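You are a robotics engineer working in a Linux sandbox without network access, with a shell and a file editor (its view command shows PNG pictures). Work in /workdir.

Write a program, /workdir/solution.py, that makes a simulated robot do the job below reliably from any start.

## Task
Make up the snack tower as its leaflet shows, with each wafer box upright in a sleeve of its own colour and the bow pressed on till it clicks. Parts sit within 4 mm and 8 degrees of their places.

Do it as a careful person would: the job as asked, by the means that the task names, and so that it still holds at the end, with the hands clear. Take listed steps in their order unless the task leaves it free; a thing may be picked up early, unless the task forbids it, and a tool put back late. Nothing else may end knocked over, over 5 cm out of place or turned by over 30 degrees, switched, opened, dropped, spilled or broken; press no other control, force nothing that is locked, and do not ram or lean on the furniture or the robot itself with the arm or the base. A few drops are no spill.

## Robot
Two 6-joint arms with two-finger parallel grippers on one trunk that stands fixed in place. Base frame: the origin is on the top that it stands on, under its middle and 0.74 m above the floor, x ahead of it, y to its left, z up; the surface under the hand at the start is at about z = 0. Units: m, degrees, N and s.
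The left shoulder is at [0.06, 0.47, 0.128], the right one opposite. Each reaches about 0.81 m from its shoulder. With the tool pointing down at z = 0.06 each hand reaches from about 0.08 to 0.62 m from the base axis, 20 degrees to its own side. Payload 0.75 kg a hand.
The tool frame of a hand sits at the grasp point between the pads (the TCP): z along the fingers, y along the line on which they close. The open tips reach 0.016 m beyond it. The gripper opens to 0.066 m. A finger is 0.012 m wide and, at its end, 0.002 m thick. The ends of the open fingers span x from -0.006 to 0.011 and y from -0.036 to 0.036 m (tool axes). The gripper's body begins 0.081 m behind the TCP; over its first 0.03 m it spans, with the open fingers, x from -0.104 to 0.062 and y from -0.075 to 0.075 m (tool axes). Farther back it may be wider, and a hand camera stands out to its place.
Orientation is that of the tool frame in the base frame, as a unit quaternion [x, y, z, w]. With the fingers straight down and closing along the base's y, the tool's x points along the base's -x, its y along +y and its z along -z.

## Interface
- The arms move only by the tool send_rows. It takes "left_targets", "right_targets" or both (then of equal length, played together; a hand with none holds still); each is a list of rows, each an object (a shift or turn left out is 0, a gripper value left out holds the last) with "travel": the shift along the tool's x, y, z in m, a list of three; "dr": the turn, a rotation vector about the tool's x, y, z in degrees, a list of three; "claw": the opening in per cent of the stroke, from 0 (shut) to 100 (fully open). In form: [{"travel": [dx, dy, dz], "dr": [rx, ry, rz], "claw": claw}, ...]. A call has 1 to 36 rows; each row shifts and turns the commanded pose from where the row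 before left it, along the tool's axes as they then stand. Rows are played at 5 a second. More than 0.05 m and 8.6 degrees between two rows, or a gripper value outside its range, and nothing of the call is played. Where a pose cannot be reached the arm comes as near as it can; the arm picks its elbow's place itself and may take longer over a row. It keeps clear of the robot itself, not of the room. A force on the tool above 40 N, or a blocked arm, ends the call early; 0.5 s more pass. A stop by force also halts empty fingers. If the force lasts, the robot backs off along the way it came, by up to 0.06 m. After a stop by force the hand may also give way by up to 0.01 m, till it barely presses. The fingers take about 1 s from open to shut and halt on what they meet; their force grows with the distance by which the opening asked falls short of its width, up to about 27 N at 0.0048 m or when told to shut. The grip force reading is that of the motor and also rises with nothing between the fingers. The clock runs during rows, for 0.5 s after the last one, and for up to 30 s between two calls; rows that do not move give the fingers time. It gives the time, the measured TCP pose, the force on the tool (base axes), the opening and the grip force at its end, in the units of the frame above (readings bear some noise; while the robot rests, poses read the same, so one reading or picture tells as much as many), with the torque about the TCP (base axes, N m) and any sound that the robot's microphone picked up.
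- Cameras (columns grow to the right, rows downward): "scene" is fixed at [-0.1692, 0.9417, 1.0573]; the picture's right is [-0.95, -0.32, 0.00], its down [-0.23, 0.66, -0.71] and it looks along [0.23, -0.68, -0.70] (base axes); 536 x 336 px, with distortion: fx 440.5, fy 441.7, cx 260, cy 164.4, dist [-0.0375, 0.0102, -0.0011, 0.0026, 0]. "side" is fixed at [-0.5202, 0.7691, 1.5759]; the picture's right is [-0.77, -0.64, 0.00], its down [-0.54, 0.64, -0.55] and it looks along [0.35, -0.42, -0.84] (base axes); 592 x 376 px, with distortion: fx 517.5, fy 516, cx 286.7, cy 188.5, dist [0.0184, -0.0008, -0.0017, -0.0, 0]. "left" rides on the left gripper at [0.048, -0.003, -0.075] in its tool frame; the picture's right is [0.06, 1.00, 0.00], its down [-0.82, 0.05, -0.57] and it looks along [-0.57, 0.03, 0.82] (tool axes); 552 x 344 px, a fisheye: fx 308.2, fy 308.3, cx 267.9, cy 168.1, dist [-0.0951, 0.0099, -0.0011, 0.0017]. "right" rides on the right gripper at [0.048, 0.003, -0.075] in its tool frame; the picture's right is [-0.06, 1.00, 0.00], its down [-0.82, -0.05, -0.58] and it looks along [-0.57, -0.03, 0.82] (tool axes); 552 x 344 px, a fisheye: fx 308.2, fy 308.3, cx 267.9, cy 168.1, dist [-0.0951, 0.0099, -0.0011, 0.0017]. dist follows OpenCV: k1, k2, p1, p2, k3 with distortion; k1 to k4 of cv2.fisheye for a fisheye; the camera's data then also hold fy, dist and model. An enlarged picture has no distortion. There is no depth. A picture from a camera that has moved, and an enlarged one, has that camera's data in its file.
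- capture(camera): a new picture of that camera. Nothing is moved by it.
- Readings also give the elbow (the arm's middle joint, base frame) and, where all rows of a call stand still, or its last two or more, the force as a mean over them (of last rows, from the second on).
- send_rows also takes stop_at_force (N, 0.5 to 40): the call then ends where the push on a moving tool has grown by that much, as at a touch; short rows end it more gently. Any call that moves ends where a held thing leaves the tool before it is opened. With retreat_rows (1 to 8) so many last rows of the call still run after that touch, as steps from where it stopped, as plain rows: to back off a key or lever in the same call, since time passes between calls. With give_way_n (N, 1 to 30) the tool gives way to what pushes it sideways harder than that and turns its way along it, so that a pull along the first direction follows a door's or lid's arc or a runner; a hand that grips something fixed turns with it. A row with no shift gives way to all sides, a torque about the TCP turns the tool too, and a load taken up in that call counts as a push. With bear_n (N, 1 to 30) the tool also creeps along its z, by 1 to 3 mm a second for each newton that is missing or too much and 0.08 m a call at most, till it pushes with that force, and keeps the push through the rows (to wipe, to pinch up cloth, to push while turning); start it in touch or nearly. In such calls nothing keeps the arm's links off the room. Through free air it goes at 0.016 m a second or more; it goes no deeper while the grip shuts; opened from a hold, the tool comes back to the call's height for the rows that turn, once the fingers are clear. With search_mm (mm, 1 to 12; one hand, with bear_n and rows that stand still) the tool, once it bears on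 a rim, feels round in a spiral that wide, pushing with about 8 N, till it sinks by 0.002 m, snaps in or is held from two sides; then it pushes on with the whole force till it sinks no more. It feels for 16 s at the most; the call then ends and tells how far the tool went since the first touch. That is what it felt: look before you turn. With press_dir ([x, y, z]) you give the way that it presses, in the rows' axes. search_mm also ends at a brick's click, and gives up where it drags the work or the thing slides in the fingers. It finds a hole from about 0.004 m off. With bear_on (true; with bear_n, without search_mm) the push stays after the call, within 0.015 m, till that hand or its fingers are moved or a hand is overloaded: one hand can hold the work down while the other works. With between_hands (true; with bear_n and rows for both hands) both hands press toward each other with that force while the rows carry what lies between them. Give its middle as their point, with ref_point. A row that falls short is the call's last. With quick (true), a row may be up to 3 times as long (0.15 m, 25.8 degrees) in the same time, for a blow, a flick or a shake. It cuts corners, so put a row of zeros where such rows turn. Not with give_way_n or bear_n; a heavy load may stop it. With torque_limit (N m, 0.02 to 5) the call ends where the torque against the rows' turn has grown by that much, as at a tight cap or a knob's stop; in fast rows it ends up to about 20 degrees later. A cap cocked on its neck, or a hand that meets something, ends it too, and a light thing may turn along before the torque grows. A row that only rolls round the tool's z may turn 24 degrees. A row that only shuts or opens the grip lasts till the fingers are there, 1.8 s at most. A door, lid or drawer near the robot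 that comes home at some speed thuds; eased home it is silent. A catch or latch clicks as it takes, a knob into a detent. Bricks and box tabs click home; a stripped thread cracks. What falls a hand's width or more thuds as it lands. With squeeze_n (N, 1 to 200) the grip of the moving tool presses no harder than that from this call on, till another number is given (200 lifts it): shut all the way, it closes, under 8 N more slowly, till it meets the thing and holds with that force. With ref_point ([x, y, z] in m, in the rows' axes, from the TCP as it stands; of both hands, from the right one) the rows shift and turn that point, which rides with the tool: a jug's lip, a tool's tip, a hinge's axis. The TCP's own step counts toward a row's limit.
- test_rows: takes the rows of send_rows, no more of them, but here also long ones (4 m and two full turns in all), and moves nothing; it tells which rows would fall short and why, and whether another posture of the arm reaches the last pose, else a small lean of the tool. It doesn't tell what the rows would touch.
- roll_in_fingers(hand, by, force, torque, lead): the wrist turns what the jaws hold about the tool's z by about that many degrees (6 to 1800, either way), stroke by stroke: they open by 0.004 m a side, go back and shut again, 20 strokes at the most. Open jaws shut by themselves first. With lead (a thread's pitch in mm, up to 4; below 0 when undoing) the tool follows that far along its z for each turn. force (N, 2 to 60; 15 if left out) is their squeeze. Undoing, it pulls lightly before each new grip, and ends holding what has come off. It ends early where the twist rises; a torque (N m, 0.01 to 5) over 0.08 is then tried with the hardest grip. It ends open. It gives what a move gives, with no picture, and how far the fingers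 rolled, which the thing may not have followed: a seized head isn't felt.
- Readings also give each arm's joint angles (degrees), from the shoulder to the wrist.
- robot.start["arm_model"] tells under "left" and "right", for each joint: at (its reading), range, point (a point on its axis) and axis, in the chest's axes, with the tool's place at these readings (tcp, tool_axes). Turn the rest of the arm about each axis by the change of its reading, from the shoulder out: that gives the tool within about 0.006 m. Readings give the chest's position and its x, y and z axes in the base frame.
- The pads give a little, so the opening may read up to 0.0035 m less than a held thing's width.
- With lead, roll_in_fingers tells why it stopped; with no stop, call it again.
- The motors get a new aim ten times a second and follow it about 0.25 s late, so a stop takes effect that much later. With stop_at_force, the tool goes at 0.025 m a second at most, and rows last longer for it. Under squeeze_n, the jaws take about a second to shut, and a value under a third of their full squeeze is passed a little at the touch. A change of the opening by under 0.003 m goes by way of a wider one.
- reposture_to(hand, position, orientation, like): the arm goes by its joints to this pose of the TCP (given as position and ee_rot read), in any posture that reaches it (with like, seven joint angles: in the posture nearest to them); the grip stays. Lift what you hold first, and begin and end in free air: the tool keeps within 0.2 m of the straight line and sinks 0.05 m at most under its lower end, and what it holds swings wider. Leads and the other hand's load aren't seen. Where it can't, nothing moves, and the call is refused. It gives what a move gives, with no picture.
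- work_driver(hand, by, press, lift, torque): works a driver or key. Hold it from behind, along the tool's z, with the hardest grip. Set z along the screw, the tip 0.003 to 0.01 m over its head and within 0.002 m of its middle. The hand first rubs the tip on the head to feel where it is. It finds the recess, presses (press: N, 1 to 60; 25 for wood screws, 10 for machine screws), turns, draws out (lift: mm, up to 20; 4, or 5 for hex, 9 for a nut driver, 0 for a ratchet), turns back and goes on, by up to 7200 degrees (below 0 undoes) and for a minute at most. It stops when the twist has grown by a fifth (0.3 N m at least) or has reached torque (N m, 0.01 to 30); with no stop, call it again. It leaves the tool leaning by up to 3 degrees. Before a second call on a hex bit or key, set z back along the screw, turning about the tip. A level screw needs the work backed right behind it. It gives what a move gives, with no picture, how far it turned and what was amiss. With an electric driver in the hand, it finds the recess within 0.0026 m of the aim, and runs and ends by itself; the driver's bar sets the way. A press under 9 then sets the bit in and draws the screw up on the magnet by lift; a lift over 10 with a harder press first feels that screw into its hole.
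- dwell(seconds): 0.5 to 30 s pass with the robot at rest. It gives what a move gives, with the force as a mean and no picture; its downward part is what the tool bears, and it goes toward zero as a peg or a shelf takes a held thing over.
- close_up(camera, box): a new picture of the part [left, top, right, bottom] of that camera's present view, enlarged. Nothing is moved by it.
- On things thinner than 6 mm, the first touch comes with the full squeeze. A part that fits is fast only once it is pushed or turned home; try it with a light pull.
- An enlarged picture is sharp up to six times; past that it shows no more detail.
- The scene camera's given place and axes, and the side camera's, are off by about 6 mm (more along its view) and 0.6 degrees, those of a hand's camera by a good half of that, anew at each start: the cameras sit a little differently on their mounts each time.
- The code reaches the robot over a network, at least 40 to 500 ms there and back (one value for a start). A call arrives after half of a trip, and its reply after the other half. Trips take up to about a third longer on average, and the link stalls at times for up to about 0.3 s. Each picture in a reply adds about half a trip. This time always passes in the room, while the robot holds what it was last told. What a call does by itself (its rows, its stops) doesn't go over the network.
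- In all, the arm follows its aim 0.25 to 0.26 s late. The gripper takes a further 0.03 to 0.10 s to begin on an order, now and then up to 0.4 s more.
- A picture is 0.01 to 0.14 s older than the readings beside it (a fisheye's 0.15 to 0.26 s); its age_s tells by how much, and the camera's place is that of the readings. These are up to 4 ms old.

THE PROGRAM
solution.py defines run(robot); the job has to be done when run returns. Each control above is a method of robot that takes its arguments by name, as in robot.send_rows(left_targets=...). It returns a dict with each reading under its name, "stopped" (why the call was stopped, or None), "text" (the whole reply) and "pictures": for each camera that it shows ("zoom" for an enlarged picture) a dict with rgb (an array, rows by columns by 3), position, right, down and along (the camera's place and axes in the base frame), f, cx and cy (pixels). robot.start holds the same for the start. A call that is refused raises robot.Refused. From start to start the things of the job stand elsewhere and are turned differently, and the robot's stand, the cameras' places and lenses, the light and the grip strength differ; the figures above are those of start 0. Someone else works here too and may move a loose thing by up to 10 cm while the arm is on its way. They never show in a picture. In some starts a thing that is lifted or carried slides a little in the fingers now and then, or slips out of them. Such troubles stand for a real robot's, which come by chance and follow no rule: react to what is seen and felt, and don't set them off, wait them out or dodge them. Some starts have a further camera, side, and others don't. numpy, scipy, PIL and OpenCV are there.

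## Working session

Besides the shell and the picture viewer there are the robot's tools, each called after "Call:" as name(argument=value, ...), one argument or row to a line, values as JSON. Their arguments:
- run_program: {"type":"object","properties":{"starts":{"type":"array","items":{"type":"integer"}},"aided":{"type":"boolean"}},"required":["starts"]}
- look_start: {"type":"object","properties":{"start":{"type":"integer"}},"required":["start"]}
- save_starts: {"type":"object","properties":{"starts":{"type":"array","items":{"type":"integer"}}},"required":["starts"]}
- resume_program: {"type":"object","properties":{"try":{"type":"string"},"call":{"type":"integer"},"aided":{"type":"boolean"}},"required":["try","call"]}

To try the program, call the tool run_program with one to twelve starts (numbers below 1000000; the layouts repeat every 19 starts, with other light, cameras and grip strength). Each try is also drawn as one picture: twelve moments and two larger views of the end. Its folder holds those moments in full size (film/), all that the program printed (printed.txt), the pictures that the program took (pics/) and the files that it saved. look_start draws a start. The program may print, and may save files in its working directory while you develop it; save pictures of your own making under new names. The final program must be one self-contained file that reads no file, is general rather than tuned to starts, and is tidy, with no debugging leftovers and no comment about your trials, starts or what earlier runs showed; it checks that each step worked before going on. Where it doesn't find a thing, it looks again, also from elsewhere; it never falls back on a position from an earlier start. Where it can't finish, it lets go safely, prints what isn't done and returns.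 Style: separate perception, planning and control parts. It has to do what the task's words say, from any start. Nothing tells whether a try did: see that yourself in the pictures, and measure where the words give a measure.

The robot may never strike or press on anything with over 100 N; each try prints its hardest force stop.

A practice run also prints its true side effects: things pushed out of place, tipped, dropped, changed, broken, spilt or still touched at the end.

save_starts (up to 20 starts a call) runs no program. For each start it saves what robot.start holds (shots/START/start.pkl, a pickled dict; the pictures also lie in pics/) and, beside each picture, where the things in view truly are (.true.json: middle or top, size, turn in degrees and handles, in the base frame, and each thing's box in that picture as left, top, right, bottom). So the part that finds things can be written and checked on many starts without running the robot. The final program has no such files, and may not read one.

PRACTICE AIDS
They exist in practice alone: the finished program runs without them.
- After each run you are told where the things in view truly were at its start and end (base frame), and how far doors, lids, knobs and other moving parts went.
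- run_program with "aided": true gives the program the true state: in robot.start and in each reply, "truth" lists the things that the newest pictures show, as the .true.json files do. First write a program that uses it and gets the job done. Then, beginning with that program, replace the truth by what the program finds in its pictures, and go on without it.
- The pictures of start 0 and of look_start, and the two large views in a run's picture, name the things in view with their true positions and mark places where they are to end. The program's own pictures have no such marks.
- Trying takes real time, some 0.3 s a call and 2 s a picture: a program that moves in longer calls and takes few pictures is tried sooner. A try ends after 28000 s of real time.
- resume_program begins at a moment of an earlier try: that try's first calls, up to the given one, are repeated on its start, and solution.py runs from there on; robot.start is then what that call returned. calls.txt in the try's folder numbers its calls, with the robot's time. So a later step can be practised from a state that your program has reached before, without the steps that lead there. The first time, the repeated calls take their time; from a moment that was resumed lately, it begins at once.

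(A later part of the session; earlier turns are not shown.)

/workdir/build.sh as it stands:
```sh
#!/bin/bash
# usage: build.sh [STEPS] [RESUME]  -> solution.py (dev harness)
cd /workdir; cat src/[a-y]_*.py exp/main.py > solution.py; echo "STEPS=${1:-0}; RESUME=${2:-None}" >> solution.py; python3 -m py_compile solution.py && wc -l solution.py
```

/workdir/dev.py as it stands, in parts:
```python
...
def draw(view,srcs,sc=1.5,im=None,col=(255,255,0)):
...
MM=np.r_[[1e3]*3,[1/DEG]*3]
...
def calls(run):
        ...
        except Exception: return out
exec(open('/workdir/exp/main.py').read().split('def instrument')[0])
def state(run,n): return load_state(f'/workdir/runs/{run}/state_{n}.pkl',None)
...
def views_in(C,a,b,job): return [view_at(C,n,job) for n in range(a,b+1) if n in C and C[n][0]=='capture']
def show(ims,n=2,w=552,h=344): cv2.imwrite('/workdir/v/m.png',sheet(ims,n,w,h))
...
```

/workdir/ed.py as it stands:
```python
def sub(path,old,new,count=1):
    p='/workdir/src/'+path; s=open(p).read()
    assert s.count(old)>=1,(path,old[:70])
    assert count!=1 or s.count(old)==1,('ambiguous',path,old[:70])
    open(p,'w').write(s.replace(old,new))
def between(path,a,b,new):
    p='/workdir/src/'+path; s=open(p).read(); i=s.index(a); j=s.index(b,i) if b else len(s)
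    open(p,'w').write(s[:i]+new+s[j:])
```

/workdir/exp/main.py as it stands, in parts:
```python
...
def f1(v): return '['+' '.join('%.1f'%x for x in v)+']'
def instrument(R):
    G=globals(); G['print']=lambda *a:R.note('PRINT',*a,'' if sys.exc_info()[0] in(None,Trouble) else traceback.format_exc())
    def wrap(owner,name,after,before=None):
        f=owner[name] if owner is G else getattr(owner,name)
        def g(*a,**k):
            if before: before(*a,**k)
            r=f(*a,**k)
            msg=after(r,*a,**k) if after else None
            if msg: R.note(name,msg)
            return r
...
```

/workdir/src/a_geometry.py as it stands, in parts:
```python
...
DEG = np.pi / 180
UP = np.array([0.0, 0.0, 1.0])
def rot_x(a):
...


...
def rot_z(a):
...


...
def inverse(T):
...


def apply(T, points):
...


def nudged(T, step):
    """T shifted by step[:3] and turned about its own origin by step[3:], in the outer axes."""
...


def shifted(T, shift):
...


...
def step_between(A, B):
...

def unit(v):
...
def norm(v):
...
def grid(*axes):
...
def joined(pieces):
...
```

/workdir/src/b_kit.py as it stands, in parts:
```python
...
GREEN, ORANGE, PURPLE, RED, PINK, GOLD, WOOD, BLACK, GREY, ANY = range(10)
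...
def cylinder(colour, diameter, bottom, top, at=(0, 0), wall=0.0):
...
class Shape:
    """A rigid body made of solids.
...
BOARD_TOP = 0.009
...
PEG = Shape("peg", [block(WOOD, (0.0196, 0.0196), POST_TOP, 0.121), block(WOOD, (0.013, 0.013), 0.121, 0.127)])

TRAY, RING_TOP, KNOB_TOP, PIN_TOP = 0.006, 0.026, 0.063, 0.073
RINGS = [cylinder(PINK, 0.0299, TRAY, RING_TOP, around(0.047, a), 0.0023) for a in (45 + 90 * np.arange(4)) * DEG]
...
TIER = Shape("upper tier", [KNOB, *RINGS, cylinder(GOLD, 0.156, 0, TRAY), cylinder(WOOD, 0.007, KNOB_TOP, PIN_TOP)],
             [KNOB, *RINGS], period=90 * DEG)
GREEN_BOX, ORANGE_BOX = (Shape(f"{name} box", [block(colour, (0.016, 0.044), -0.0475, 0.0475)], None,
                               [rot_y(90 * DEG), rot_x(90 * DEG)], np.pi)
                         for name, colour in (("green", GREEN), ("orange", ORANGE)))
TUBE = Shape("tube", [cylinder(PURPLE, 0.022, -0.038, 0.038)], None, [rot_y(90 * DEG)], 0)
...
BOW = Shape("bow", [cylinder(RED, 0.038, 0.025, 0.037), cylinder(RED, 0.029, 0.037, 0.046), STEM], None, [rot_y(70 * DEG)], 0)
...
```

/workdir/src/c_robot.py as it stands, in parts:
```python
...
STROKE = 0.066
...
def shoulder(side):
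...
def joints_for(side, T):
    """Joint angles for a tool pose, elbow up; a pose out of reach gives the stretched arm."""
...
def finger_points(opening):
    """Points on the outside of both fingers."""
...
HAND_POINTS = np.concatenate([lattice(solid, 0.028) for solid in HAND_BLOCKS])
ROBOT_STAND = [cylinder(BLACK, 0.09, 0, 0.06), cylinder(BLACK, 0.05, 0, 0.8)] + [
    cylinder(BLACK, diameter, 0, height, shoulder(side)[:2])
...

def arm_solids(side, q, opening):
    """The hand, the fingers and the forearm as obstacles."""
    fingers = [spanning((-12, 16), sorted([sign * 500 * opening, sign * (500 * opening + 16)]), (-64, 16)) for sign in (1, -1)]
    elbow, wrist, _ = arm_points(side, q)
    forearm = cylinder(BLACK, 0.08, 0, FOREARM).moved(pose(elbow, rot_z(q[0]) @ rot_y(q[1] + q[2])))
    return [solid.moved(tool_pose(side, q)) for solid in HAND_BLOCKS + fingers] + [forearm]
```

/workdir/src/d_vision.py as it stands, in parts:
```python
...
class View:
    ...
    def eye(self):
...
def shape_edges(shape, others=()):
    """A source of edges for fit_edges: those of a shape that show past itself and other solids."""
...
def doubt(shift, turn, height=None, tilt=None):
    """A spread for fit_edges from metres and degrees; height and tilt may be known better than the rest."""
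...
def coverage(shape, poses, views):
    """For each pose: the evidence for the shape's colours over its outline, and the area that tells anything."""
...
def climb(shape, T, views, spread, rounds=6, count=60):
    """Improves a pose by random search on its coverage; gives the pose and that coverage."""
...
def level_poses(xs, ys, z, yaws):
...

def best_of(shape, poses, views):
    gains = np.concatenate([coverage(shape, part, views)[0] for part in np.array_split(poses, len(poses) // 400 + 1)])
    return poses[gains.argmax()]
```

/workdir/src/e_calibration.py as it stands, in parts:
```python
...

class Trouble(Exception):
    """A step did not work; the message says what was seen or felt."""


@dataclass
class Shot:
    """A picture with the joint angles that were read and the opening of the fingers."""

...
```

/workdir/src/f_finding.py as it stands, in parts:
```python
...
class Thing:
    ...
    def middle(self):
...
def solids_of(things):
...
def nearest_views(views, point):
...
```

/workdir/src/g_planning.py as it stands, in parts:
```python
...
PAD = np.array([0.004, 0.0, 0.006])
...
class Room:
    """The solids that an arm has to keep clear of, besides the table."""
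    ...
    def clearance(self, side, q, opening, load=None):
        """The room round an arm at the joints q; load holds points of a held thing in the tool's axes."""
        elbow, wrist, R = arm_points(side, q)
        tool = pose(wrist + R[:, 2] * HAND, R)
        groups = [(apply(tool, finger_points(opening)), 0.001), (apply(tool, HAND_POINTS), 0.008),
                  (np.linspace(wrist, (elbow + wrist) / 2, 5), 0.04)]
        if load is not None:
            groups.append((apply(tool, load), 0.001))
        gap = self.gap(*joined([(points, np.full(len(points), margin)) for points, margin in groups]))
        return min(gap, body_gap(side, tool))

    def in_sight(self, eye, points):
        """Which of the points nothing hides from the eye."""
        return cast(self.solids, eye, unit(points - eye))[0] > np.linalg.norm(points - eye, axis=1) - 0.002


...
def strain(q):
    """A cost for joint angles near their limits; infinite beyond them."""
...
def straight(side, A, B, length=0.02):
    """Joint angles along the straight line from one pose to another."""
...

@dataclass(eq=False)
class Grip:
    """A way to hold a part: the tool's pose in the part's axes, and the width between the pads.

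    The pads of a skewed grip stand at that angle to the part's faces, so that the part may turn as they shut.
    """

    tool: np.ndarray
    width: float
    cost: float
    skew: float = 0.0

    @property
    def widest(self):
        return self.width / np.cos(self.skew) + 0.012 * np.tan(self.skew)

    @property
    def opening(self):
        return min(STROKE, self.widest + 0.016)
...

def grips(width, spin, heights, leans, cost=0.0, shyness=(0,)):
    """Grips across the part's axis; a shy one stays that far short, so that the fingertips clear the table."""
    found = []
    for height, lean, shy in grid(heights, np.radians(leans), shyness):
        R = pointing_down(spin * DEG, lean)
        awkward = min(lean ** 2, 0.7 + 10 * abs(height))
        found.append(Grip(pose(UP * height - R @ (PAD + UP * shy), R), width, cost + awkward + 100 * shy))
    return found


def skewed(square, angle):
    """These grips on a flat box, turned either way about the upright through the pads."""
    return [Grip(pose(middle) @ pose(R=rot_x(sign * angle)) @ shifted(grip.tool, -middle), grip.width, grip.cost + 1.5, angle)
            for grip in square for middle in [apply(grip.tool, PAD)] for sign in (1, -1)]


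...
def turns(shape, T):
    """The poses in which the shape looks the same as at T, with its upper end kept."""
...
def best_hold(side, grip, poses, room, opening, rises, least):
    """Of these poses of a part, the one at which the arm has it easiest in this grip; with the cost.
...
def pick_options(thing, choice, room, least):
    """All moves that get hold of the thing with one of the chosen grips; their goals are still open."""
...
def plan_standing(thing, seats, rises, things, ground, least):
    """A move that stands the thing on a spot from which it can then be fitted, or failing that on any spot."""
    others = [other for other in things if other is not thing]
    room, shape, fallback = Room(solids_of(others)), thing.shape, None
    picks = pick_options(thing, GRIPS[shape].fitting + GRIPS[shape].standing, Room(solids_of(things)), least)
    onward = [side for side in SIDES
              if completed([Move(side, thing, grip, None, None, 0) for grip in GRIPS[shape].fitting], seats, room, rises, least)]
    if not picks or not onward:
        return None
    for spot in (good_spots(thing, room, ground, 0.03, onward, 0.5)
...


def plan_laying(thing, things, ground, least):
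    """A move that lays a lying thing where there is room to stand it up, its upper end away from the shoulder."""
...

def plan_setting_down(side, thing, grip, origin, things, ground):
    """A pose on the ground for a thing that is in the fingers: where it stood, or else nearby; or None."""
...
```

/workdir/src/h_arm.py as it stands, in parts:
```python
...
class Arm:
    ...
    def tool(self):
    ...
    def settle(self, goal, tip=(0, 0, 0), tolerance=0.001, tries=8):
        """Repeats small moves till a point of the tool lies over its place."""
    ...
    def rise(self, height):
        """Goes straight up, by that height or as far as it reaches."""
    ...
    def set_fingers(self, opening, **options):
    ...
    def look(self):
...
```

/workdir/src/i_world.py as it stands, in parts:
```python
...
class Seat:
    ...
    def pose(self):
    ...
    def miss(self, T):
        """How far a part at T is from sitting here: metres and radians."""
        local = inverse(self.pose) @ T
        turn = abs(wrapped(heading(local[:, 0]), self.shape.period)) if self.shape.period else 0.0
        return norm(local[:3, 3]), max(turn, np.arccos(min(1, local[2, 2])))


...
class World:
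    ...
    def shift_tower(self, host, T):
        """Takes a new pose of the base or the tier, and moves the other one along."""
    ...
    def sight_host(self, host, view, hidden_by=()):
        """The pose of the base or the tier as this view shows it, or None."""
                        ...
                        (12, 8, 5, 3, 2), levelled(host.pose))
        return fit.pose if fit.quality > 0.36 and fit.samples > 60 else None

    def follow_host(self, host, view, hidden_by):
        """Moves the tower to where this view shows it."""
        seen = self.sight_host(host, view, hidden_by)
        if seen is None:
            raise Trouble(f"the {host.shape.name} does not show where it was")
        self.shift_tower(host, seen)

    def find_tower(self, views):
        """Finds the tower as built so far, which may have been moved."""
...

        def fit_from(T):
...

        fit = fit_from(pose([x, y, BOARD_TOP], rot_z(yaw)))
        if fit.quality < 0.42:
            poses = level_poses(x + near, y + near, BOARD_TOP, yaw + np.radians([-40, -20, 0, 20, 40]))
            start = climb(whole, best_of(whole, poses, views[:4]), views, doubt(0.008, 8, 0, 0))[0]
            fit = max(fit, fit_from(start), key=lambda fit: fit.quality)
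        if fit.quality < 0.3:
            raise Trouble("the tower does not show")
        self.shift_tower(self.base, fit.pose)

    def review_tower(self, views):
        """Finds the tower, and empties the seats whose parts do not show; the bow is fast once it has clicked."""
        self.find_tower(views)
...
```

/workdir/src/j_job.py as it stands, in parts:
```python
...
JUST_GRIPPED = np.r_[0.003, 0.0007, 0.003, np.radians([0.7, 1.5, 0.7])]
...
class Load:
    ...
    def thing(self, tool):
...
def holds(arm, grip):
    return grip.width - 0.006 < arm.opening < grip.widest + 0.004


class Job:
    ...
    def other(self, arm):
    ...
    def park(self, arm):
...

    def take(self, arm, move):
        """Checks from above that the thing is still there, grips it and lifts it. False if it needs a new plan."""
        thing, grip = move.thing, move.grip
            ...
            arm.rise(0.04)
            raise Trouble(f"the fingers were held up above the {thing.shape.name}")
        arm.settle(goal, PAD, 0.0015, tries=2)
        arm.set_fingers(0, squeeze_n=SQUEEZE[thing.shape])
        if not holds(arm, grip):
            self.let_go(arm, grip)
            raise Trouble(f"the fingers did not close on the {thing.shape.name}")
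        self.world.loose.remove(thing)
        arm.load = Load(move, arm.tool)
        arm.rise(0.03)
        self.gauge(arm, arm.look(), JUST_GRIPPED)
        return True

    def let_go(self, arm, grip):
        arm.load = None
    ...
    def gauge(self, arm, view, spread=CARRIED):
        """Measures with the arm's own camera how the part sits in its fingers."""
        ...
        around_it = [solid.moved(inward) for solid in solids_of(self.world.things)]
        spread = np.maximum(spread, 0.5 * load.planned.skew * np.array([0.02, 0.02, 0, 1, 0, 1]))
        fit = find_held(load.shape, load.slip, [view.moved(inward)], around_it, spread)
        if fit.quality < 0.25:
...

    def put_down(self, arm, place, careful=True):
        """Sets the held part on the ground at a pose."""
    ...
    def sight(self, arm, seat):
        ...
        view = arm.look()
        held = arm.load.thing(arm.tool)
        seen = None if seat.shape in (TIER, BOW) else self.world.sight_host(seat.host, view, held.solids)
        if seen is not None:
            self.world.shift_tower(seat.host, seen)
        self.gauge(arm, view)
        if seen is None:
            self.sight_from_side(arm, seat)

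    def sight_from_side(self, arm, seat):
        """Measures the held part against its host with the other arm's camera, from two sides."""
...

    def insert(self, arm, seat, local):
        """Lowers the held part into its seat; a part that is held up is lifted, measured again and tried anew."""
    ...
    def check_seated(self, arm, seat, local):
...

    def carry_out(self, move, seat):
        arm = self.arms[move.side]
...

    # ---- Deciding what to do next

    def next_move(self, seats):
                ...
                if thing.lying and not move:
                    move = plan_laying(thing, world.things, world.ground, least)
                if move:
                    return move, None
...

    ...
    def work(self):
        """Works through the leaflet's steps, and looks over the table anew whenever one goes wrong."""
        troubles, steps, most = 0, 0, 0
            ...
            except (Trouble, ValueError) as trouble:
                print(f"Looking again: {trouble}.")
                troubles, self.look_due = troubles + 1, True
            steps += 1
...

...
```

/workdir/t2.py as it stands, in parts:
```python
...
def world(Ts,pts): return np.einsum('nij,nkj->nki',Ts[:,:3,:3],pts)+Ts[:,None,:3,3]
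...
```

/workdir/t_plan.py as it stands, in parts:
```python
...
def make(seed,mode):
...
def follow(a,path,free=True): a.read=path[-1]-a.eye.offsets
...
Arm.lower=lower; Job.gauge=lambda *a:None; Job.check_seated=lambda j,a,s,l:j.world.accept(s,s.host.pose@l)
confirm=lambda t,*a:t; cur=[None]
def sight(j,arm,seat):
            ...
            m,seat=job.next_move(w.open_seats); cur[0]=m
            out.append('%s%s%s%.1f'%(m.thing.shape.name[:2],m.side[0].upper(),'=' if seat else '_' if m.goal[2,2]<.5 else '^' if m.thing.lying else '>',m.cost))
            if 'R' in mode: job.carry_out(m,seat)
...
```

```bash
cd /workdir; export OMP_NUM_THREADS=1 OPENBLAS_NUM_THREADS=1; python3 - <<'EOF'
from ed import *
between('c_robot.py','ROBOT_STAND =','def arm_solids','''ROBOT_STAND = [cylinder(BLACK, 0.108, 0, 0.07), cylinder(BLACK, 0.05, 0, 0.8)] + [
    cylinder(BLACK, diameter, 0, height, shoulder(side)[:2])
    for side in SIDES for diameter, height in ((0.2, 0.015), (0.12, 0.16))]
# The space round an arm's foot that the robot will not let its hand enter: the radius every 15 degrees, and the height.
FOOT_RADII, FOOT_HEIGHT = np.array([112, 116, 123, 119, 115, 107, 114, 121, 125]) / 1000, 0.092


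def foot_gap(side, points):
    x, y, z = (points - shoulder(side) * [1, 1, 0]).T
    radii = np.interp(np.abs(np.arctan2(y, x)) / (15 * DEG), np.arange(len(FOOT_RADII)), FOOT_RADII)
    return np.maximum(np.hypot(x, y) - radii, z - FOOT_HEIGHT).min()


''')
between('g_planning.py','        groups = [(apply(tool, finger_points(opening))','    def in_sight','''        fingers, hand = apply(tool, finger_points(opening)), apply(tool, HAND_POINTS)
        groups = [(fingers, 0.001), (hand, 0.008), (np.linspace(wrist, (elbow + wrist) / 2, 5), 0.04)]
        if load is not None:
            groups.append((apply(tool, load), 0.001))
        gap = self.gap(*joined([(points, np.full(len(points), margin)) for points, margin in groups]))
        return min(gap, foot_gap(side, fingers), foot_gap(side, hand) + 0.004)

''')
sub('i_world.py','fit.quality > 0.36 and fit.samples > 60 else','fit.quality > (0.36 if fit.samples > 60 else 0.5) and fit.samples > 24 else')
between('i_world.py','    def follow_host','    def find_tower','''    def follow_host(self, host, view, hidden_by):
        """Moves the tower to where this view shows it, and tells whether it does."""
        seen = self.sight_host(host, view, hidden_by)
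        if seen is not None:
            self.shift_tower(host, seen)
        return seen is not None

''')
between('j_job.py','        held = arm.load.thing(arm.tool)\n        seen = None if','    def sight_from_side','''        held = arm.load.thing(arm.tool)
        seen = seat.shape not in (TIER, BOW) and self.world.follow_host(seat.host, view, held.solids)
        self.gauge(arm, view)
        if not seen:
            self.sight_from_side(arm, seat)

''')
sub('i_world.py','''        """How far a part at T is from sitting here: metres and radians."""''','''        """How far a part at T is from sitting here, in metres and radians; it cannot truly be too deep."""''')
sub('i_world.py','''        return norm(local[:3, 3]), max(''','''        return norm([*local[:2, 3], max(local[2, 3], -0.4 * local[2, 3])]), max(''')
sub('b_kit.py','TRAY, RING_TOP, KNOB_TOP, PIN_TOP = 0.006,','TRAY, RING_TOP, KNOB_TOP, PIN_TOP = 0.005,')
EOF
cat > t1.py <<'EOF'
exec(open('dev.py').read())
C=calls('018_start42'); job=state('018_start42',453); w=job.world
views=views_in(C,413,453,job); print(len(views))
fe=fit_edges
def fit_edges(*a,**k):
    f=fe(*a,**k); print('  q%.2f n%d'%(f.quality,f.samples),f1(step_between(B0,f.pose)*MM)); return f
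B0,T0=w.base.pose.copy(),w.tier.pose.copy(); rng=np.random.default_rng(0)
for k in range(8):
    w.base.pose,w.tier.pose=B0.copy(),T0.copy(); d=np.r_[rng.uniform(-.07,.07,2),0,0,0,rng.uniform(-.5,.5)]*(k>0); print(f1(d*MM))
    w.shift_tower(w.base,nudged(B0,d))
    try: w.find_tower(views)
    except Trouble as e: print(e)
w.base.pose,w.tier.pose=B0.copy(),T0.copy()
solids=solids_of(t for t in w.tower if t.shape is not PEG); S=Shape('t',solids)
vs=nearest_views(views,w.base.middle); show([draw(v,[(shape_edges(S),np.eye(4))],1) for v in vs[:6]],3)
EOF
python3 t1.py
```

```text
18
[0.0 -0.0 0.0 0.0 0.0 -0.0]
  q0.36 n3202 [-0.1 0.0 0.3 0.0 0.0 -0.0]
  q0.04 n1384 [-168.0 133.9 -0.2 0.7 0.4 -20.3]
[-67.7 43.9 0.0 0.0 0.0 23.6]
  q0.07 n3230 [-66.2 42.7 -0.2 0.3 0.6 20.6]
  q0.38 n3350 [0.7 -1.2 0.0 -0.1 0.1 -0.3]
[14.9 32.1 0.0 0.0 0.0 2.5]
  q0.07 n3187 [14.0 29.5 0.0 0.7 0.5 3.5]
  q0.38 n3113 [0.4 -0.8 -0.7 0.0 -0.0 -0.1]
[60.9 44.2 0.0 0.0 0.0 -28.5]
  q0.06 n3337 [61.3 45.1 -0.3 0.7 0.4 -28.8]
  q0.37 n3252 [0.4 -1.4 -0.8 -0.1 0.1 -0.4]
[50.0 -65.3 0.0 0.0 0.0 13.2]
  q0.07 n2918 [49.5 -65.1 -0.6 0.5 0.4 12.7]
  q0.37 n2872 [0.0 -0.2 -1.1 0.1 -0.1 0.0]
[-45.4 50.8 0.0 0.0 0.0 2.4]
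  q0.07 n3372 [-46.7 49.7 -0.9 0.6 0.5 2.7]
  q0.38 n3354 [0.7 -1.2 0.0 -0.1 0.1 -0.3]
[-28.0 -10.8 0.0 0.0 0.0 -27.0]
  q0.07 n3248 [-26.8 -9.4 -0.5 0.7 0.2 -27.1]
  q0.04 n1211 [-179.4 137.3 -0.6 0.6 0.5 -1.8]
the tower does not show
[-52.6 23.9 0.0 0.0 0.0 8.4]
  q0.06 n3114 [-52.8 24.1 0.1 0.5 0.4 10.3]
  q0.39 n3214 [0.6 -0.6 0.1 0.1 0.1 -0.1]
```

```bash
cd /workdir; export OMP_NUM_THREADS=1 OPENBLAS_NUM_THREADS=1; python3 - <<'EOF'
from ed import *
between('d_vision.py','def best_of(',None,'''def ranked(shape, poses, views):
    """The poses in the order of their coverage, the best first."""
    gains = np.concatenate([coverage(shape, part, views)[0] for part in np.array_split(poses, len(poses) // 400 + 1)])
    return poses[np.argsort(-gains)]


def best_of(shape, poses, views):
    return ranked(shape, poses, views)[0]
''')
between('i_world.py','        fit = fit_from(pose([x, y, BOARD_TOP]','        self.shift_tower(self.base, fit.pose)','''        fit = fit_from(pose([x, y, BOARD_TOP], rot_z(yaw)))
        poses = level_poses(x + near, y + near, BOARD_TOP, yaw + np.radians([-40, -20, 0, 20, 40]))
        poses = ranked(whole, poses, views) if fit.quality < 0.3 else []
        for _ in range(4):
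            if fit.quality < 0.3:
                start = climb(whole, poses[0], views, doubt(0.008, 8, 0, 0))[0]
                fit = max(fit, fit_from(start), key=lambda fit: fit.quality)
                poses = poses[np.linalg.norm(poses[:, :3, 3] - poses[0, :3, 3], axis=1) > 0.03]
        if fit.quality < 0.2:
            raise Trouble("the tower does not show")
''')
# light troubles need no new look
sub('e_calibration.py','''class Trouble(Exception):
    """A step did not work; the message says what was seen or felt."""
''','''class Trouble(Exception):
    """A step did not work; the message says what was seen or felt."""


class Hindrance(Trouble):
    """A trouble that has left all things where they were."""
''')
sub('j_job.py','''raise Trouble(f"the fingers were held up above''','''raise Hindrance(f"the fingers were held up above''')
sub('j_job.py','''                print(f"Looking again: {trouble}.")
                troubles, self.look_due = troubles + 1, True''','''                print(f"Trying again: {trouble}.")
                troubles, self.look_due = troubles + 1, troubles > 1 or not isinstance(trouble, Hindrance)''')
sub('j_job.py','and looks over the table anew whenever one goes wrong.','and looks over the table anew when one goes wrong.')
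s=open('exp/main.py').read().replace('in(None,Trouble)','in(None,Trouble,Hindrance)'); open('exp/main.py','w').write(s)
EOF
python3 t1.py | grep -c show; (python3 t_plan.py t 4 16 14 11 10 8 > /tmp/p1.txt 2>&1 &  python3 t_plan.py t 23 35 54 30 49 33 > /tmp/p2.txt 2>&1; wait); cat /tmp/p1.txt /tmp/p2.txt
```

```text
0
4 9s 
16 12s grL^4.3 tuR=3.4 tuR^3.8
14 13s tuR_3.2 tuR^3.8
11 7s grL_3.7 grL^4.5 FAIL no way is found to bring a green box to its place gr[185.8 422.8 8.0]L75
10 15s grL^4.3 grL_3.7 grL^4.5 tuR=3.5 tuR^5.6
8 13s grL^4.8 tuR>0.8
23 8s 
35 21s orL^4.3 tuR^3.5 tuR=4.6
54 11s orL^4.3 tuR=3.5 tuR^3.8
30 7s orL_3.7 orL^4.5 FAIL no way is found to bring a green box to its place gr[188.2 421.4 8.0]L75
49 5s orL^4.4 FAIL no way is found to bring a green box to its place gr[193.1 426.3 8.0]L-105
33 13s tuR_3.2 tuR^3.8
```

```bash
cd /workdir; export OMP_NUM_THREADS=1 OPENBLAS_NUM_THREADS=1; python3 - <<'EOF'
from ed import *
between('g_planning.py','@dataclass(eq=False)\nclass Grip:','def grips(','''@dataclass(eq=False)
class Grip:
    """A way to hold a part: the tool's pose in the part's axes, and the width between the pads (0 for a push)."""

    tool: np.ndarray
    width: float
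    cost: float

    @property
    def opening(self):
        return min(STROKE, self.width + 0.016)

    @property
    def release(self):
        return self.width + 0.008


''')
between('g_planning.py','def skewed(','@dataclass\nclass Move','''def pushes(shape):
    """Places for the fingertips behind either end of a lying part, with the back of a finger toward it."""
    return [Grip(pose(UP * height - R @ [0.0045, 0, 0.013], R), 0.0, 0.0)
            for height, spin, flip in grid([shape.bottom - 0.026, shape.top + 0.026], range(0, 180, 10), [90, -90])
            for R in [rot_z(spin * DEG) @ rot_x(flip * DEG)]]


@dataclass
class Grips:
    """The grips with which a part is fitted to the tower, stood up from lying, laid elsewhere, and pushed."""

    fitting: list
    standing: list = ()
    laying: list = ()
    pushing: list = ()


STEEP, SQUARE, SHY = (-65, -55, -45, 45, 55, 65), (-120, -90, -65, 65, 90, 120), (0, 0.003, 0.006)
ALONG = np.array([-1, -0.5, 0, 0.5, 1])
BOX_GRIPS = Grips(grips(0.016, 90, [0.0345], [-4, 4, 11]) + grips(0.044, 0, [0.0345], [-14, -7, 0, 8, 16], 0.3),
                  grips(0.016, 90, [0.03, 0.015], STEEP) + grips(0.044, 0, [0.03, 0.015], STEEP, 0, SHY),
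                  grips(0.016, 90, 0.032 * ALONG, SQUARE) + grips(0.044, 0, 0.032 * ALONG, SQUARE, 0, SHY),
                  pushes(GREEN_BOX))
GRIPS = {
    GREEN_BOX: BOX_GRIPS,
    ORANGE_BOX: BOX_GRIPS,
    TUBE: Grips(grips(0.022, 0, [0.027], [-18, -9, 0, 9, 17], 0, (0, 0.004)),
                grips(0.022, 0, [0.022, 0.01], STEEP, 0, SHY),
                grips(0.022, 0, 0.024 * ALONG, SQUARE, 0, SHY), pushes(TUBE)),
    TIER: Grips(grips(0.0278, 0, [0.048], [-27, -18, -9, 0, 9, 18, 27])),
    BOW: Grips(grips(0.04, 0, [0.03], [-24, -16, -8, 0, 8, 16, 24]),
               grips(0.04, 0, [0.03], STEEP), grips(0.04, 0, [0.03], SQUARE)),
}


''')
sub('g_planning.py','GRIPS[shape].fitting + GRIPS[shape].standing','[*GRIPS[shape].fitting, *GRIPS[shape].standing]')
sub('g_planning.py','def plan_setting_down(','''def plan_pushing(thing, things, ground, least):
    """A push that slides a lying thing along its length to where the fingers can get round it, or None."""
    others = [other for other in things if other is not thing]
    room, shape, choice = Room(solids_of(others)), thing.shape, GRIPS[thing.shape]
    for push in pick_options(thing, choice.pushing, Room(solids_of(things)), least)[:12]:
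        along = -np.sign(push.grip.tool[2, 3]) * unit(push.start[:3, 2] * [1, 1, 0])
        for length in (0.04, 0.06, 0.08, 0.1):
            pushed = Thing(shape, shifted(push.start, along * length))
            points = apply(pushed.pose, np.concatenate([shape.corners, shape.points])) + UP * 0.004
            if (room.gap(points, np.zeros(len(points))) < 0 or cdist([pushed.middle], ground[:, :3]).min() > 0.06
                    or best_hold(push.side, push.grip, [pushed.pose], room, push.grip.opening, (0, 0.03), least)[1] is None):
                break
            if pick_options(pushed, choice.standing + choice.laying, Room(solids_of(others + [pushed])), 0.004):
                return replace(push, goal=pushed.pose)
    return None


def plan_setting_down(''')
sub('j_job.py','''    return grip.width - 0.006 < arm.opening < grip.widest + 0.004''','''    return -0.006 < arm.opening - grip.width < 0.004''')
sub('j_job.py','''        spread = np.maximum(spread, 0.5 * load.planned.skew * np.array([0.02, 0.02, 0, 1, 0, 1]))
''','')
sub('j_job.py','''    def take(self, arm, move):
        """Checks from above that the thing is still there, grips it and lifts it. False if it needs a new plan."""''','''    def reach_for(self, arm, move):
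        """Checks from above that the thing is still there, and brings the fingers to it. False if it needs a new plan."""''')
sub('j_job.py','''        arm.settle(goal, PAD, 0.0015, tries=2)
        arm.set_fingers(0,''','''        arm.settle(goal, PAD, 0.0015, tries=2)
        return True

    def push(self, arm, move):
        shift = (move.goal - move.start)[:3, 3] * [1, 1, 0]
        arm.follow(straight(arm.side, arm.tool, shifted(arm.tool, shift + 0.01 * unit(shift)), 0.005), free=False)
        arm.rise(0.045)
        move.thing.pose, move.thing.inspected = move.goal, False

    def take(self, arm, move):
        thing, grip = move.thing, move.grip
        arm.set_fingers(0,''')
sub('j_job.py','''        self.gauge(arm, arm.look(), JUST_GRIPPED)
        return True
''','''        self.gauge(arm, arm.look(), JUST_GRIPPED)
''')
between('j_job.py','    def carry_out(','    # ---- Deciding','''    def fit(self, arm, move, seat):
        local = inverse(seat.host.pose) @ move.goal
        self.insert(arm, seat, local)
        seat.filled = seat.shape is BOW
        self.let_go(arm, move.grip)
        self.park(self.other(arm))
        if not seat.filled:
            self.check_seated(arm, seat, local)

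    def carry_out(self, move, seat):
        arm = self.arms[move.side]
        if not self.reach_for(arm, move):
            return
        if not move.grip.width:
            self.push(arm, move)
            return
        self.take(arm, move)
        if seat:
            self.fit(arm, move, seat)
        else:
            self.put_down(arm, move.goal)

''')
sub('j_job.py','''                    move = plan_laying(thing, world.things, world.ground, least)
''','''                    move = (plan_laying(thing, world.things, world.ground, least)
                            or plan_pushing(thing, world.things, world.ground, least))
''')
s=open('t_plan.py').read().replace("'=' if seat else","'=' if seat else 'P' if not m.grip.width else").replace("confirm=lambda t,*a:t;","confirm=lambda t,*a:t; Job.inspect=lambda j,t:None;"); open('t_plan.py','w').write(s)
EOF
(python3 t_plan.py tR 11 30  > /tmp/p1.txt 2>&1 &  python3 t_plan.py t 49 68 87 > /tmp/p2.txt 2>&1; wait); cat /tmp/p1.txt /tmp/p2.txt
```

```text
11 26s grL_3.7 grL^4.5 FAIL no way is found to bring a green box to its place gr[185.8 422.8 8.0]L75
30 29s orL_3.7 orL^4.5 FAIL no way is found to bring a green box to its place gr[188.2 421.4 8.0]L75
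49 23s orL^4.4 FAIL no way is found to bring a green box to its place gr[193.1 426.3 8.0]L-105
68 15s orL^4.4 FAIL no way is found to bring a green box to its place gr[195.0 432.1 8.0]L75
87 16s orL^4.5 FAIL no way is found to bring a green box to its place gr[195.2 431.7 8.0]L-105
```

```bash
cd /workdir; export OMP_NUM_THREADS=1 OPENBLAS_NUM_THREADS=1; python3 - <<'EOF'
src=open('t_plan.py').read().split("if __name__")[0]; exec(src)
job=make(49,'t'); w=job.world
th=min(w.loose,key=lambda t:norm(t.middle[:2]-[.186,.423])); print(f1(th.middle*1e3)); w.loose=[t for t in w.loose if t is th or t.middle[1]<0]
room=Room(solids_of(w.things)); rows=[]
for g in GRIPS[th.shape].pushing:
    for T in turns(th.shape,th.pose):
        tool=T@g.tool
        if abs(tool[2,1])<.4 and tool[2,2]<-.7:
            q=joints_for('left',tool); q2=joints_for('left',shifted(tool,UP*.04))
            rows.append((room.clearance('left',q,g.opening),foot_gap('left',apply(tool,finger_points(.016))),room.gap(apply(tool,finger_points(.016)),np.zeros(108)),strain(q),strain(q2),f1(q/DEG),f1(tool[:3,3]*1e3)))
for r in sorted(rows,reverse=True)[:14]: print('%.3f %.3f %.3f %.1f %.1f'%r[:5],*r[5:])
P=pick_options(th,GRIPS[th.shape].pushing,room,0); print(len(P))
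for L in(-.1,-.08,-.06,.06,.08,.1):
    p=Thing(th.shape,shifted(th.pose,th.pose[:3,2]*L)); o=[t for t in w.things if t is not th]
    pts=apply(p.pose,np.r_[p.shape.corners,p.shape.points])+UP*.004
    print(L,f1(p.middle*1e3),Room(solids_of(o)).gap(pts,np.zeros(len(pts))),cdist([p.middle],w.ground[:,:3]).min(),[len(pick_options(p,GRIPS[p.shape].standing+GRIPS[p.shape].laying,Room(solids_of(o+[p])),l)) for l in (0,.002,.004)])
EOF
```

```text
[193.1 426.3 8.0]
0.003 0.018 0.004 0.0 0.0 [-39.1 -12.9 149.2 -5.1 53.0 -20.7] [180.6 353.6 20.0]
0.003 0.024 0.004 0.0 0.0 [4.9 -14.1 150.3 4.2 53.3 17.1] [218.6 495.6 20.0]
0.003 0.009 0.004 0.6 0.5 [-40.2 -14.8 150.6 -5.3 53.5 158.3] [172.0 355.9 21.6]
0.002 0.028 0.003 0.0 0.0 [-35.5 -5.0 143.7 -7.9 60.3 -15.4] [182.5 353.1 18.7]
0.002 0.031 0.003 0.0 0.0 [1.9 -5.8 144.7 6.5 60.5 12.7] [220.5 495.1 18.7]
0.002 0.019 0.003 0.9 0.8 [-36.3 -6.9 145.0 -8.2 60.9 163.9] [174.3 355.3 21.8]
0.002 0.024 0.003 inf inf [2.5 -7.8 146.0 6.7 61.1 -166.8] [212.4 497.3 21.8]
0.002 0.011 0.005 0.2 0.1 [9.5 -22.3 156.0 -0.0 46.3 24.5] [216.5 496.2 21.0]
0.002 0.006 0.005 0.2 0.0 [-44.4 -20.6 154.8 -0.0 45.9 -29.4] [178.5 354.2 21.0]
0.002 0.032 0.003 0.0 0.0 [-33.0 3.0 138.3 -9.6 67.7 -12.0] [184.2 352.6 17.0]
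0.002 0.031 0.003 0.0 0.0 [-0.3 2.4 139.2 7.9 67.8 9.8] [222.2 494.6 17.0]
0.002 0.031 0.003 inf inf [0.2 0.4 140.5 8.1 68.4 -169.8] [214.7 496.7 21.5]
0.002 0.029 0.003 inf inf [-33.5 1.1 139.6 -9.8 68.3 167.5] [176.6 354.7 21.5]
0.001 0.031 0.002 0.0 0.0 [-1.8 10.4 134.0 8.7 75.0 7.9] [223.6 494.3 15.1]
11
-0.1 [219.0 522.9 8.0] 0.003999999999999993 0.09965883712822561 [8, 2, 0]
-0.08 [213.9 503.6 8.0] 0.003999999999999995 0.08313247755839061 [4, 0, 0]
-0.06 [208.7 484.3 8.0] 0.003999999999999997 0.0684845517780649 [1, 0, 0]
0.06 [177.6 368.4 8.0] 0.0040000000000000036 0.05000775146214982 [14, 0, 0]
0.08 [172.4 349.1 8.0] 0.004000000000000005 0.04911380898937547 [21, 2, 0]
0.1 [167.3 329.7 8.0] -0.004000000000000014 0.04916304589233345 [18, 3, 0]
```

```bash
cd /workdir; export OMP_NUM_THREADS=1 OPENBLAS_NUM_THREADS=1; python3 - <<'EOF'
from ed import *
sub('g_planning.py','''            if pick_options(pushed, choice.standing + choice.laying, Room(solids_of(others + [pushed])), 0.004):''','''            if len(pick_options(pushed, choice.standing + choice.laying, Room(solids_of(others + [pushed])), 0)) > 7:''')
sub('g_planning.py','ground[:, :3]).min() > 0.06','ground[:, :3]).min() > 0.075')
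EOF
(python3 t_plan.py tR 11 30  > /tmp/p1.txt 2>&1 &  python3 t_plan.py t 49 68 87 > /tmp/p2.txt 2>&1; wait); cat /tmp/p1.txt /tmp/p2.txt; ./build.sh
```

```text
11 37s grL_3.7 grLP1.2 grL_3.6 grL^4.5 grL^4.4
30 37s orL_3.7 grLP1.2 grL_3.6 orL^4.5 grL^4.4
49 18s orL^4.4 grLP1.1 grL^4.3
68 18s orL^4.4 grLP1.1 grL_3.7 grL^4.4
87 10s orL^4.5 grLP1.1 grL^4.3
2245 solution.py
```

Call:
run_program(
  starts=[49,54,40,52,39,55],
)

```text
start 49: the program ran to its end; ended at 969 s after 440 calls; force stops 0; side effects: none; picture: runs/020_start49/film.png
truly, at the start (base frame, m): tower base middle [0.218, -0.018, 0.073], turned -117.0 degrees; wafer box middle [0.37, 0.271, 0.057], turned -114.0 degrees; wafer box middle [0.178, 0.358, 0.02], turned -10.0 degrees; wafer box middle [0.09, 0.171, 0.048], turned -21.0 degrees; wafer box middle [0.194, 0.423, 0.008], turned 165.0 degrees; wafer box middle [0.427, 0.058, 0.057], turned -124.0 degrees; wafer box middle [0.501, 0.278, 0.048], turned 71.0 degrees; upper tier middle [0.364, -0.26, 0.046], turned -90.0 degrees; sweet tube middle [0.151, -0.368, 0.038], turned 90.0 degrees; sweet tube middle [0.307, -0.378, 0.038], turned 107.0 degrees; sweet tube middle [0.08, -0.268, 0.038], turned 33.0 degrees; sweet tube middle [0.223, -0.373, 0.038], turned -70.0 degrees; ribbon bow middle [0.285, 0.21, 0.033], turned 123.0 degrees; tower kit board middle [0.309, -0.035, 0.011], turned -90.0 degrees; tower leaflet middle [0.581, -0.045, 0.133], turned -89.0 degrees; yellow duster middle [0.365, 0.435, 0.014]
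truly, at the end (base frame, m): tower base middle [0.218, -0.019, 0.073], turned -117.0 degrees; wafer box middle [0.272, 0.016, 0.065], turned -57.0 degrees; wafer box middle [0.215, 0.045, 0.065], turned 3.0 degrees; wafer box middle [0.161, 0.01, 0.065], turned -117.0 degrees; wafer box middle [0.194, 0.423, 0.008], turned 165.0 degrees; wafer box middle [0.22, -0.082, 0.065], turned -177.0 degrees; wafer box middle [0.165, -0.053, 0.065], turned -57.0 degrees; upper tier middle [0.364, -0.26, 0.046], turned -90.0 degrees; sweet tube middle [0.151, -0.368, 0.038], turned 90.0 degrees; sweet tube middle [0.307, -0.378, 0.038], turned 107.0 degrees; sweet tube middle [0.08, -0.268, 0.038], turned 33.0 degrees; sweet tube middle [0.223, -0.373, 0.038], turned -70.0 degrees; ribbon bow middle [0.285, 0.21, 0.033], turned 123.0 degrees; yellow duster middle [0.365, 0.435, 0.014]; red dishcloth middle [0.398, -0.514, 0.019]

start 54: the program ran to its end; ended at 1335 s after 707 calls; force stops 0; side effects: none; picture: runs/020_start54/film.png
truly, at the start (base frame, m): tower base middle [0.209, 0.006, 0.073], turned -176.0 degrees; wafer box middle [0.388, 0.055, 0.057], turned -83.0 degrees; wafer box middle [0.089, 0.203, 0.008], turned 102.0 degrees; wafer box middle [0.304, -0.129, 0.057], turned -178.0 degrees; wafer box middle [0.4, -0.047, 0.057], turned -106.0 degrees; wafer box middle [0.19, 0.278, 0.057], turned -161.0 degrees; wafer box middle [0.447, 0.281, 0.057], turned -14.0 degrees; upper tier middle [0.364, -0.26, 0.046], turned -90.0 degrees; sweet tube middle [0.086, -0.354, 0.038], turned 0.0 degrees; sweet tube middle [0.114, -0.238, 0.011], turned 89.0 degrees; sweet tube middle [0.239, -0.39, 0.038], turned 0.0 degrees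; sweet tube middle [0.254, -0.445, 0.038], turned -10.0 degrees; ribbon bow middle [0.165, -0.14, 0.033], turned 178.0 degrees; tower kit board middle [0.309, -0.035, 0.011], turned -90.0 degrees; tower leaflet middle [0.576, -0.074, 0.133], turned -91.0 degrees; yellow duster middle [0.365, 0.435, 0.014]
truly, at the end (base frame, m): tower base middle [0.21, 0.005, 0.073], turned -176.0 degrees; wafer box middle [0.206, 0.068, 0.065], turned -176.0 degrees; wafer box middle [0.153, 0.032, 0.065], turned 64.0 degrees; wafer box middle [0.268, -0.023, 0.065], turned -117.0 degrees; wafer box middle [0.214, -0.058, 0.065], turned 4.0 degrees; wafer box middle [0.157, -0.031, 0.065], turned 124.0 degrees; wafer box middle [0.264, 0.041, 0.065], turned -56.0 degrees; upper tier middle [0.209, 0.005, 0.156], turned 94.0 degrees; sweet tube middle [0.174, 0.035, 0.162], turned -119.0 degrees; sweet tube middle [0.24, 0.04, 0.162], turned -154.0 degrees; sweet tube middle [0.179, -0.03, 0.162], turned -170.0 degrees; sweet tube middle [0.245, -0.026, 0.162], turned -31.0 degrees; ribbon bow middle [0.209, 0.005, 0.205], turned -146.0 degrees; yellow duster middle [0.365, 0.435, 0.014]; red dishcloth middle [0.398, -0.514, 0.019]

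start 40: the program ran to its end; ended at 2000 s after 964 calls; force stops 0; side effects: none; picture: runs/020_start40/film.png
truly, at the start (base frame, m): tower base middle [0.353, -0.012, 0.073], turned -85.0 degrees; wafer box middle [0.339, 0.401, 0.009], turned -177.0 degrees; wafer box middle [0.402, 0.274, 0.057], turned -47.0 degrees; wafer box middle [0.491, 0.233, 0.057], turned -128.0 degrees; wafer box middle [0.397, 0.13, 0.057], turned -102.0 degrees; wafer box middle [0.328, 0.194, 0.057], turned -94.0 degrees; wafer box middle [0.137, 0.278, 0.048], turned -104.0 degrees; upper tier middle [0.414, -0.21, 0.046], turned -90.0 degrees; sweet tube middle [0.154, -0.251, 0.038], turned 114.0 degrees; sweet tube middle [0.201, -0.327, 0.038], turned 89.0 degrees; sweet tube middle [0.37, -0.328, 0.038], turned -144.0 degrees; sweet tube middle [0.226, -0.217, 0.047], turned -34.0 degrees; ribbon bow middle [0.591, 0.326, 0.024], turned 50.0 degrees; tower kit board middle [0.359, 0.015, 0.011], turned -90.0 degrees; tower leaflet middle [0.631, 0.001, 0.133], turned -92.0 degrees; yellow duster middle [0.415, 0.485, 0.013]
truly, at the end (base frame, m): tower base middle [0.353, -0.012, 0.073], turned -85.0 degrees; wafer box middle [0.39, -0.064, 0.065], turned 34.0 degrees; wafer box middle [0.418, -0.007, 0.065], turned 95.0 degrees; wafer box middle [0.289, -0.017, 0.065], turned -85.0 degrees; wafer box middle [0.326, -0.07, 0.065], turned -26.0 degrees; wafer box middle [0.381, 0.045, 0.065], turned 155.0 degrees; wafer box middle [0.316, 0.04, 0.065], turned 34.0 degrees; upper tier middle [0.353, -0.012, 0.156], turned -175.0 degrees; sweet tube middle [0.389, -0.042, 0.162], turned -33.0 degrees; sweet tube middle [0.323, -0.047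, 0.162], turned -116.0 degrees; sweet tube middle [0.392, 0.009, 0.156], turned -39.0 degrees; sweet tube middle [0.317, 0.019, 0.162], turned 106.0 degrees; ribbon bow middle [0.353, -0.012, 0.205], turned 13.0 degrees; yellow duster middle [0.415, 0.485, 0.013]; red dishcloth middle [0.448, -0.464, 0.019]; orange t-shirt middle [0.12, -0.746, 0.026]

start 52: the program ran to its end; ended at 842 s after 451 calls; force stops 6, the hardest at 52 N; side effects: none; picture: runs/020_start52/film.png
truly, at the start (base frame, m): tower base middle [0.224, 0.015, 0.073], turned -90.0 degrees; wafer box middle [0.384, 0.333, 0.057], turned -163.0 degrees; wafer box middle [0.15, 0.143, 0.057], turned -19.0 degrees; wafer box middle [0.305, 0.271, 0.057], turned 160.0 degrees; wafer box middle [0.046, 0.154, 0.048], turned 14.0 degrees; wafer box middle [0.396, 0.183, 0.057], turned -95.0 degrees; wafer box middle [0.396, 0.059, 0.057], turned -13.0 degrees; upper tier middle [0.314, -0.21, 0.046], turned -90.0 degrees; sweet tube middle [0.195, -0.235, 0.047], turned -101.0 degrees; sweet tube middle [0.02, -0.197, 0.038], turned -114.0 degrees; sweet tube middle [0.154, -0.374, 0.038], turned -154.0 degrees; sweet tube middle [0.131, -0.35, 0.011], turned 1.0 degrees; ribbon bow middle [0.045, 0.258, 0.024], turned 164.0 degrees; tower kit board middle [0.259, 0.015, 0.011], turned -90.0 degrees; yellow duster middle [0.315, 0.485, 0.014]; tower leaflet middle [0.535, -0.012, 0.133], turned -90.0 degrees
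truly, at the end (base frame, m): tower base middle [0.224, 0.015, 0.073], turned -90.0 degrees; wafer box middle [0.255, 0.071, 0.065], turned 150.0 degrees; wafer box middle [0.191, 0.069, 0.065], turned 30.0 degrees; wafer box middle [0.159, 0.015, 0.065], turned 90.0 degrees; wafer box middle [0.287, 0.014, 0.065], turned 90.0 degrees; wafer box middle [0.255, -0.041, 0.065], turned 30.0 degrees; wafer box middle [0.191, -0.041, 0.065], turned -30.0 degrees; upper tier middle [0.223, 0.015, 0.156], turned 89.0 degrees; sweet tube middle [0.189, -0.018, 0.162], turned 55.0 degrees; sweet tube middle [0.255, -0.019, 0.162], turned -162.0 degrees; sweet tube middle [0.191, 0.05, 0.162], turned 102.0 degrees; sweet tube middle [0.152, -0.343, 0.011], turned -176.0 degrees; ribbon bow middle [0.223, 0.015, 0.205], turned -42.0 degrees; yellow duster middle [0.315, 0.485, 0.014]; red dishcloth middle [0.348, -0.464, 0.018]; tower kit board middle [0.259, 0.015, 0.011], turned -90.0 degrees

start 39: the program ran to its end; ended at 1982 s after 765 calls; force stops 0; side effects: none; picture: runs/020_start39/film.png
truly, at the start (base frame, m): tower base middle [0.274, -0.035, 0.073], turned -90.0 degrees; wafer box middle [0.087, 0.205, 0.022], turned 7.0 degrees; wafer box middle [0.075, 0.255, 0.008], turned -89.0 degrees; wafer box middle [0.538, 0.292, 0.008], turned -83.0 degrees; wafer box middle [0.421, -0.019, 0.057], turned -100.0 degrees; wafer box middle [0.422, 0.356, 0.01], turned 165.0 degrees; wafer box middle [0.071, 0.105, 0.008], turned 107.0 degrees; upper tier middle [0.392, -0.343, 0.046], turned 92.0 degrees; sweet tube middle [0.278, 0.104, 0.047], turned -162.0 degrees; sweet tube middle [0.069, -0.165, 0.038], turned -60.0 degrees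; sweet tube middle [0.425, -0.069, 0.047], turned -120.0 degrees; sweet tube middle [0.114, -0.317, 0.038], turned 38.0 degrees; ribbon bow middle [0.373, 0.15, 0.033], turned -154.0 degrees; tower kit board middle [0.309, -0.035, 0.011], turned -90.0 degrees; yellow duster middle [0.365, 0.435, 0.013]; tower leaflet middle [0.579, -0.004, 0.133], turned -90.0 degrees
truly, at the end (base frame, m): tower base middle [0.274, -0.035, 0.073], turned -90.0 degrees; wafer box middle [0.211, -0.034, 0.065], turned -90.0 degrees; wafer box middle [0.242, -0.09, 0.065], turned 150.0 degrees; wafer box middle [0.538, 0.292, 0.008], turned -83.0 degrees; wafer box middle [0.241, 0.021, 0.065], turned -150.0 degrees; wafer box middle [0.422, 0.356, 0.01], turned 165.0 degrees; wafer box middle [0.338, -0.035, 0.065], turned -90.0 degrees; upper tier middle [0.392, -0.343, 0.046], turned 92.0 degrees; sweet tube middle [0.278, 0.104, 0.047], turned -162.0 degrees; sweet tube middle [0.069, -0.165, 0.038], turned -60.0 degrees; sweet tube middle [0.425, -0.069, 0.047], turned -120.0 degrees; sweet tube middle [0.114, -0.317, 0.038], turned 38.0 degrees; ribbon bow middle [0.373, 0.15, 0.033], turned -154.0 degrees; yellow duster middle [0.365, 0.435, 0.013]; red dishcloth middle [0.398, -0.514, 0.019]

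start 55: the program ran to its end; ended at 1013 s after 604 calls; force stops 0; side effects: none; picture: runs/020_start55/film.png
truly, at the start (base frame, m): tower base middle [0.274, -0.035, 0.073], turned -90.0 degrees; wafer box middle [0.431, 0.019, 0.057], turned 78.0 degrees; wafer box middle [0.082, 0.114, 0.022], turned 1.0 degrees; wafer box middle [0.118, 0.358, 0.048], turned 32.0 degrees; wafer box middle [0.359, 0.186, 0.057], turned -73.0 degrees; wafer box middle [0.094, 0.307, 0.008], turned -148.0 degrees; wafer box middle [0.436, 0.167, 0.057], turned 114.0 degrees; upper tier middle [0.364, -0.26, 0.046], turned -90.0 degrees; sweet tube middle [0.221, -0.26, 0.047], turned -13.0 degrees; sweet tube middle [0.105, -0.173, 0.011], turned 90.0 degrees; sweet tube middle [0.178, -0.35, 0.047], turned 81.0 degrees; sweet tube middle [0.325, -0.367, 0.038], turned 175.0 degrees; ribbon bow middle [0.421, -0.074, 0.033], turned -48.0 degrees; red dishcloth middle [0.398, -0.514, 0.019]; tower kit board middle [0.309, -0.035, 0.011], turned -90.0 degrees; yellow duster middle [0.365, 0.435, 0.014]
truly, at the end (base frame, m): tower base middle [0.274, -0.035, 0.073], turned -90.0 degrees; wafer box middle [0.21, -0.036, 0.065], turned 90.0 degrees; wafer box middle [0.242, -0.091, 0.065], turned -30.0 degrees; wafer box middle [0.305, 0.02, 0.065], turned 149.0 degrees; wafer box middle [0.242, 0.02, 0.065], turned 30.0 degrees; wafer box middle [0.306, -0.091, 0.065], turned 30.0 degrees; wafer box middle [0.338, -0.036, 0.065], turned -90.0 degrees; upper tier middle [0.274, -0.035, 0.156], turned 86.0 degrees; sweet tube middle [0.243, 0.0, 0.162], turned 63.0 degrees; sweet tube middle [0.309, -0.005, 0.162], turned 69.0 degrees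; sweet tube middle [0.238, -0.067, 0.162], turned -113.0 degrees; sweet tube middle [0.305, -0.071, 0.162], turned 148.0 degrees; ribbon bow middle [0.274, -0.035, 0.205], turned -107.0 degrees; yellow duster middle [0.365, 0.435, 0.014]; red dishcloth middle [0.398, -0.514, 0.019]
```

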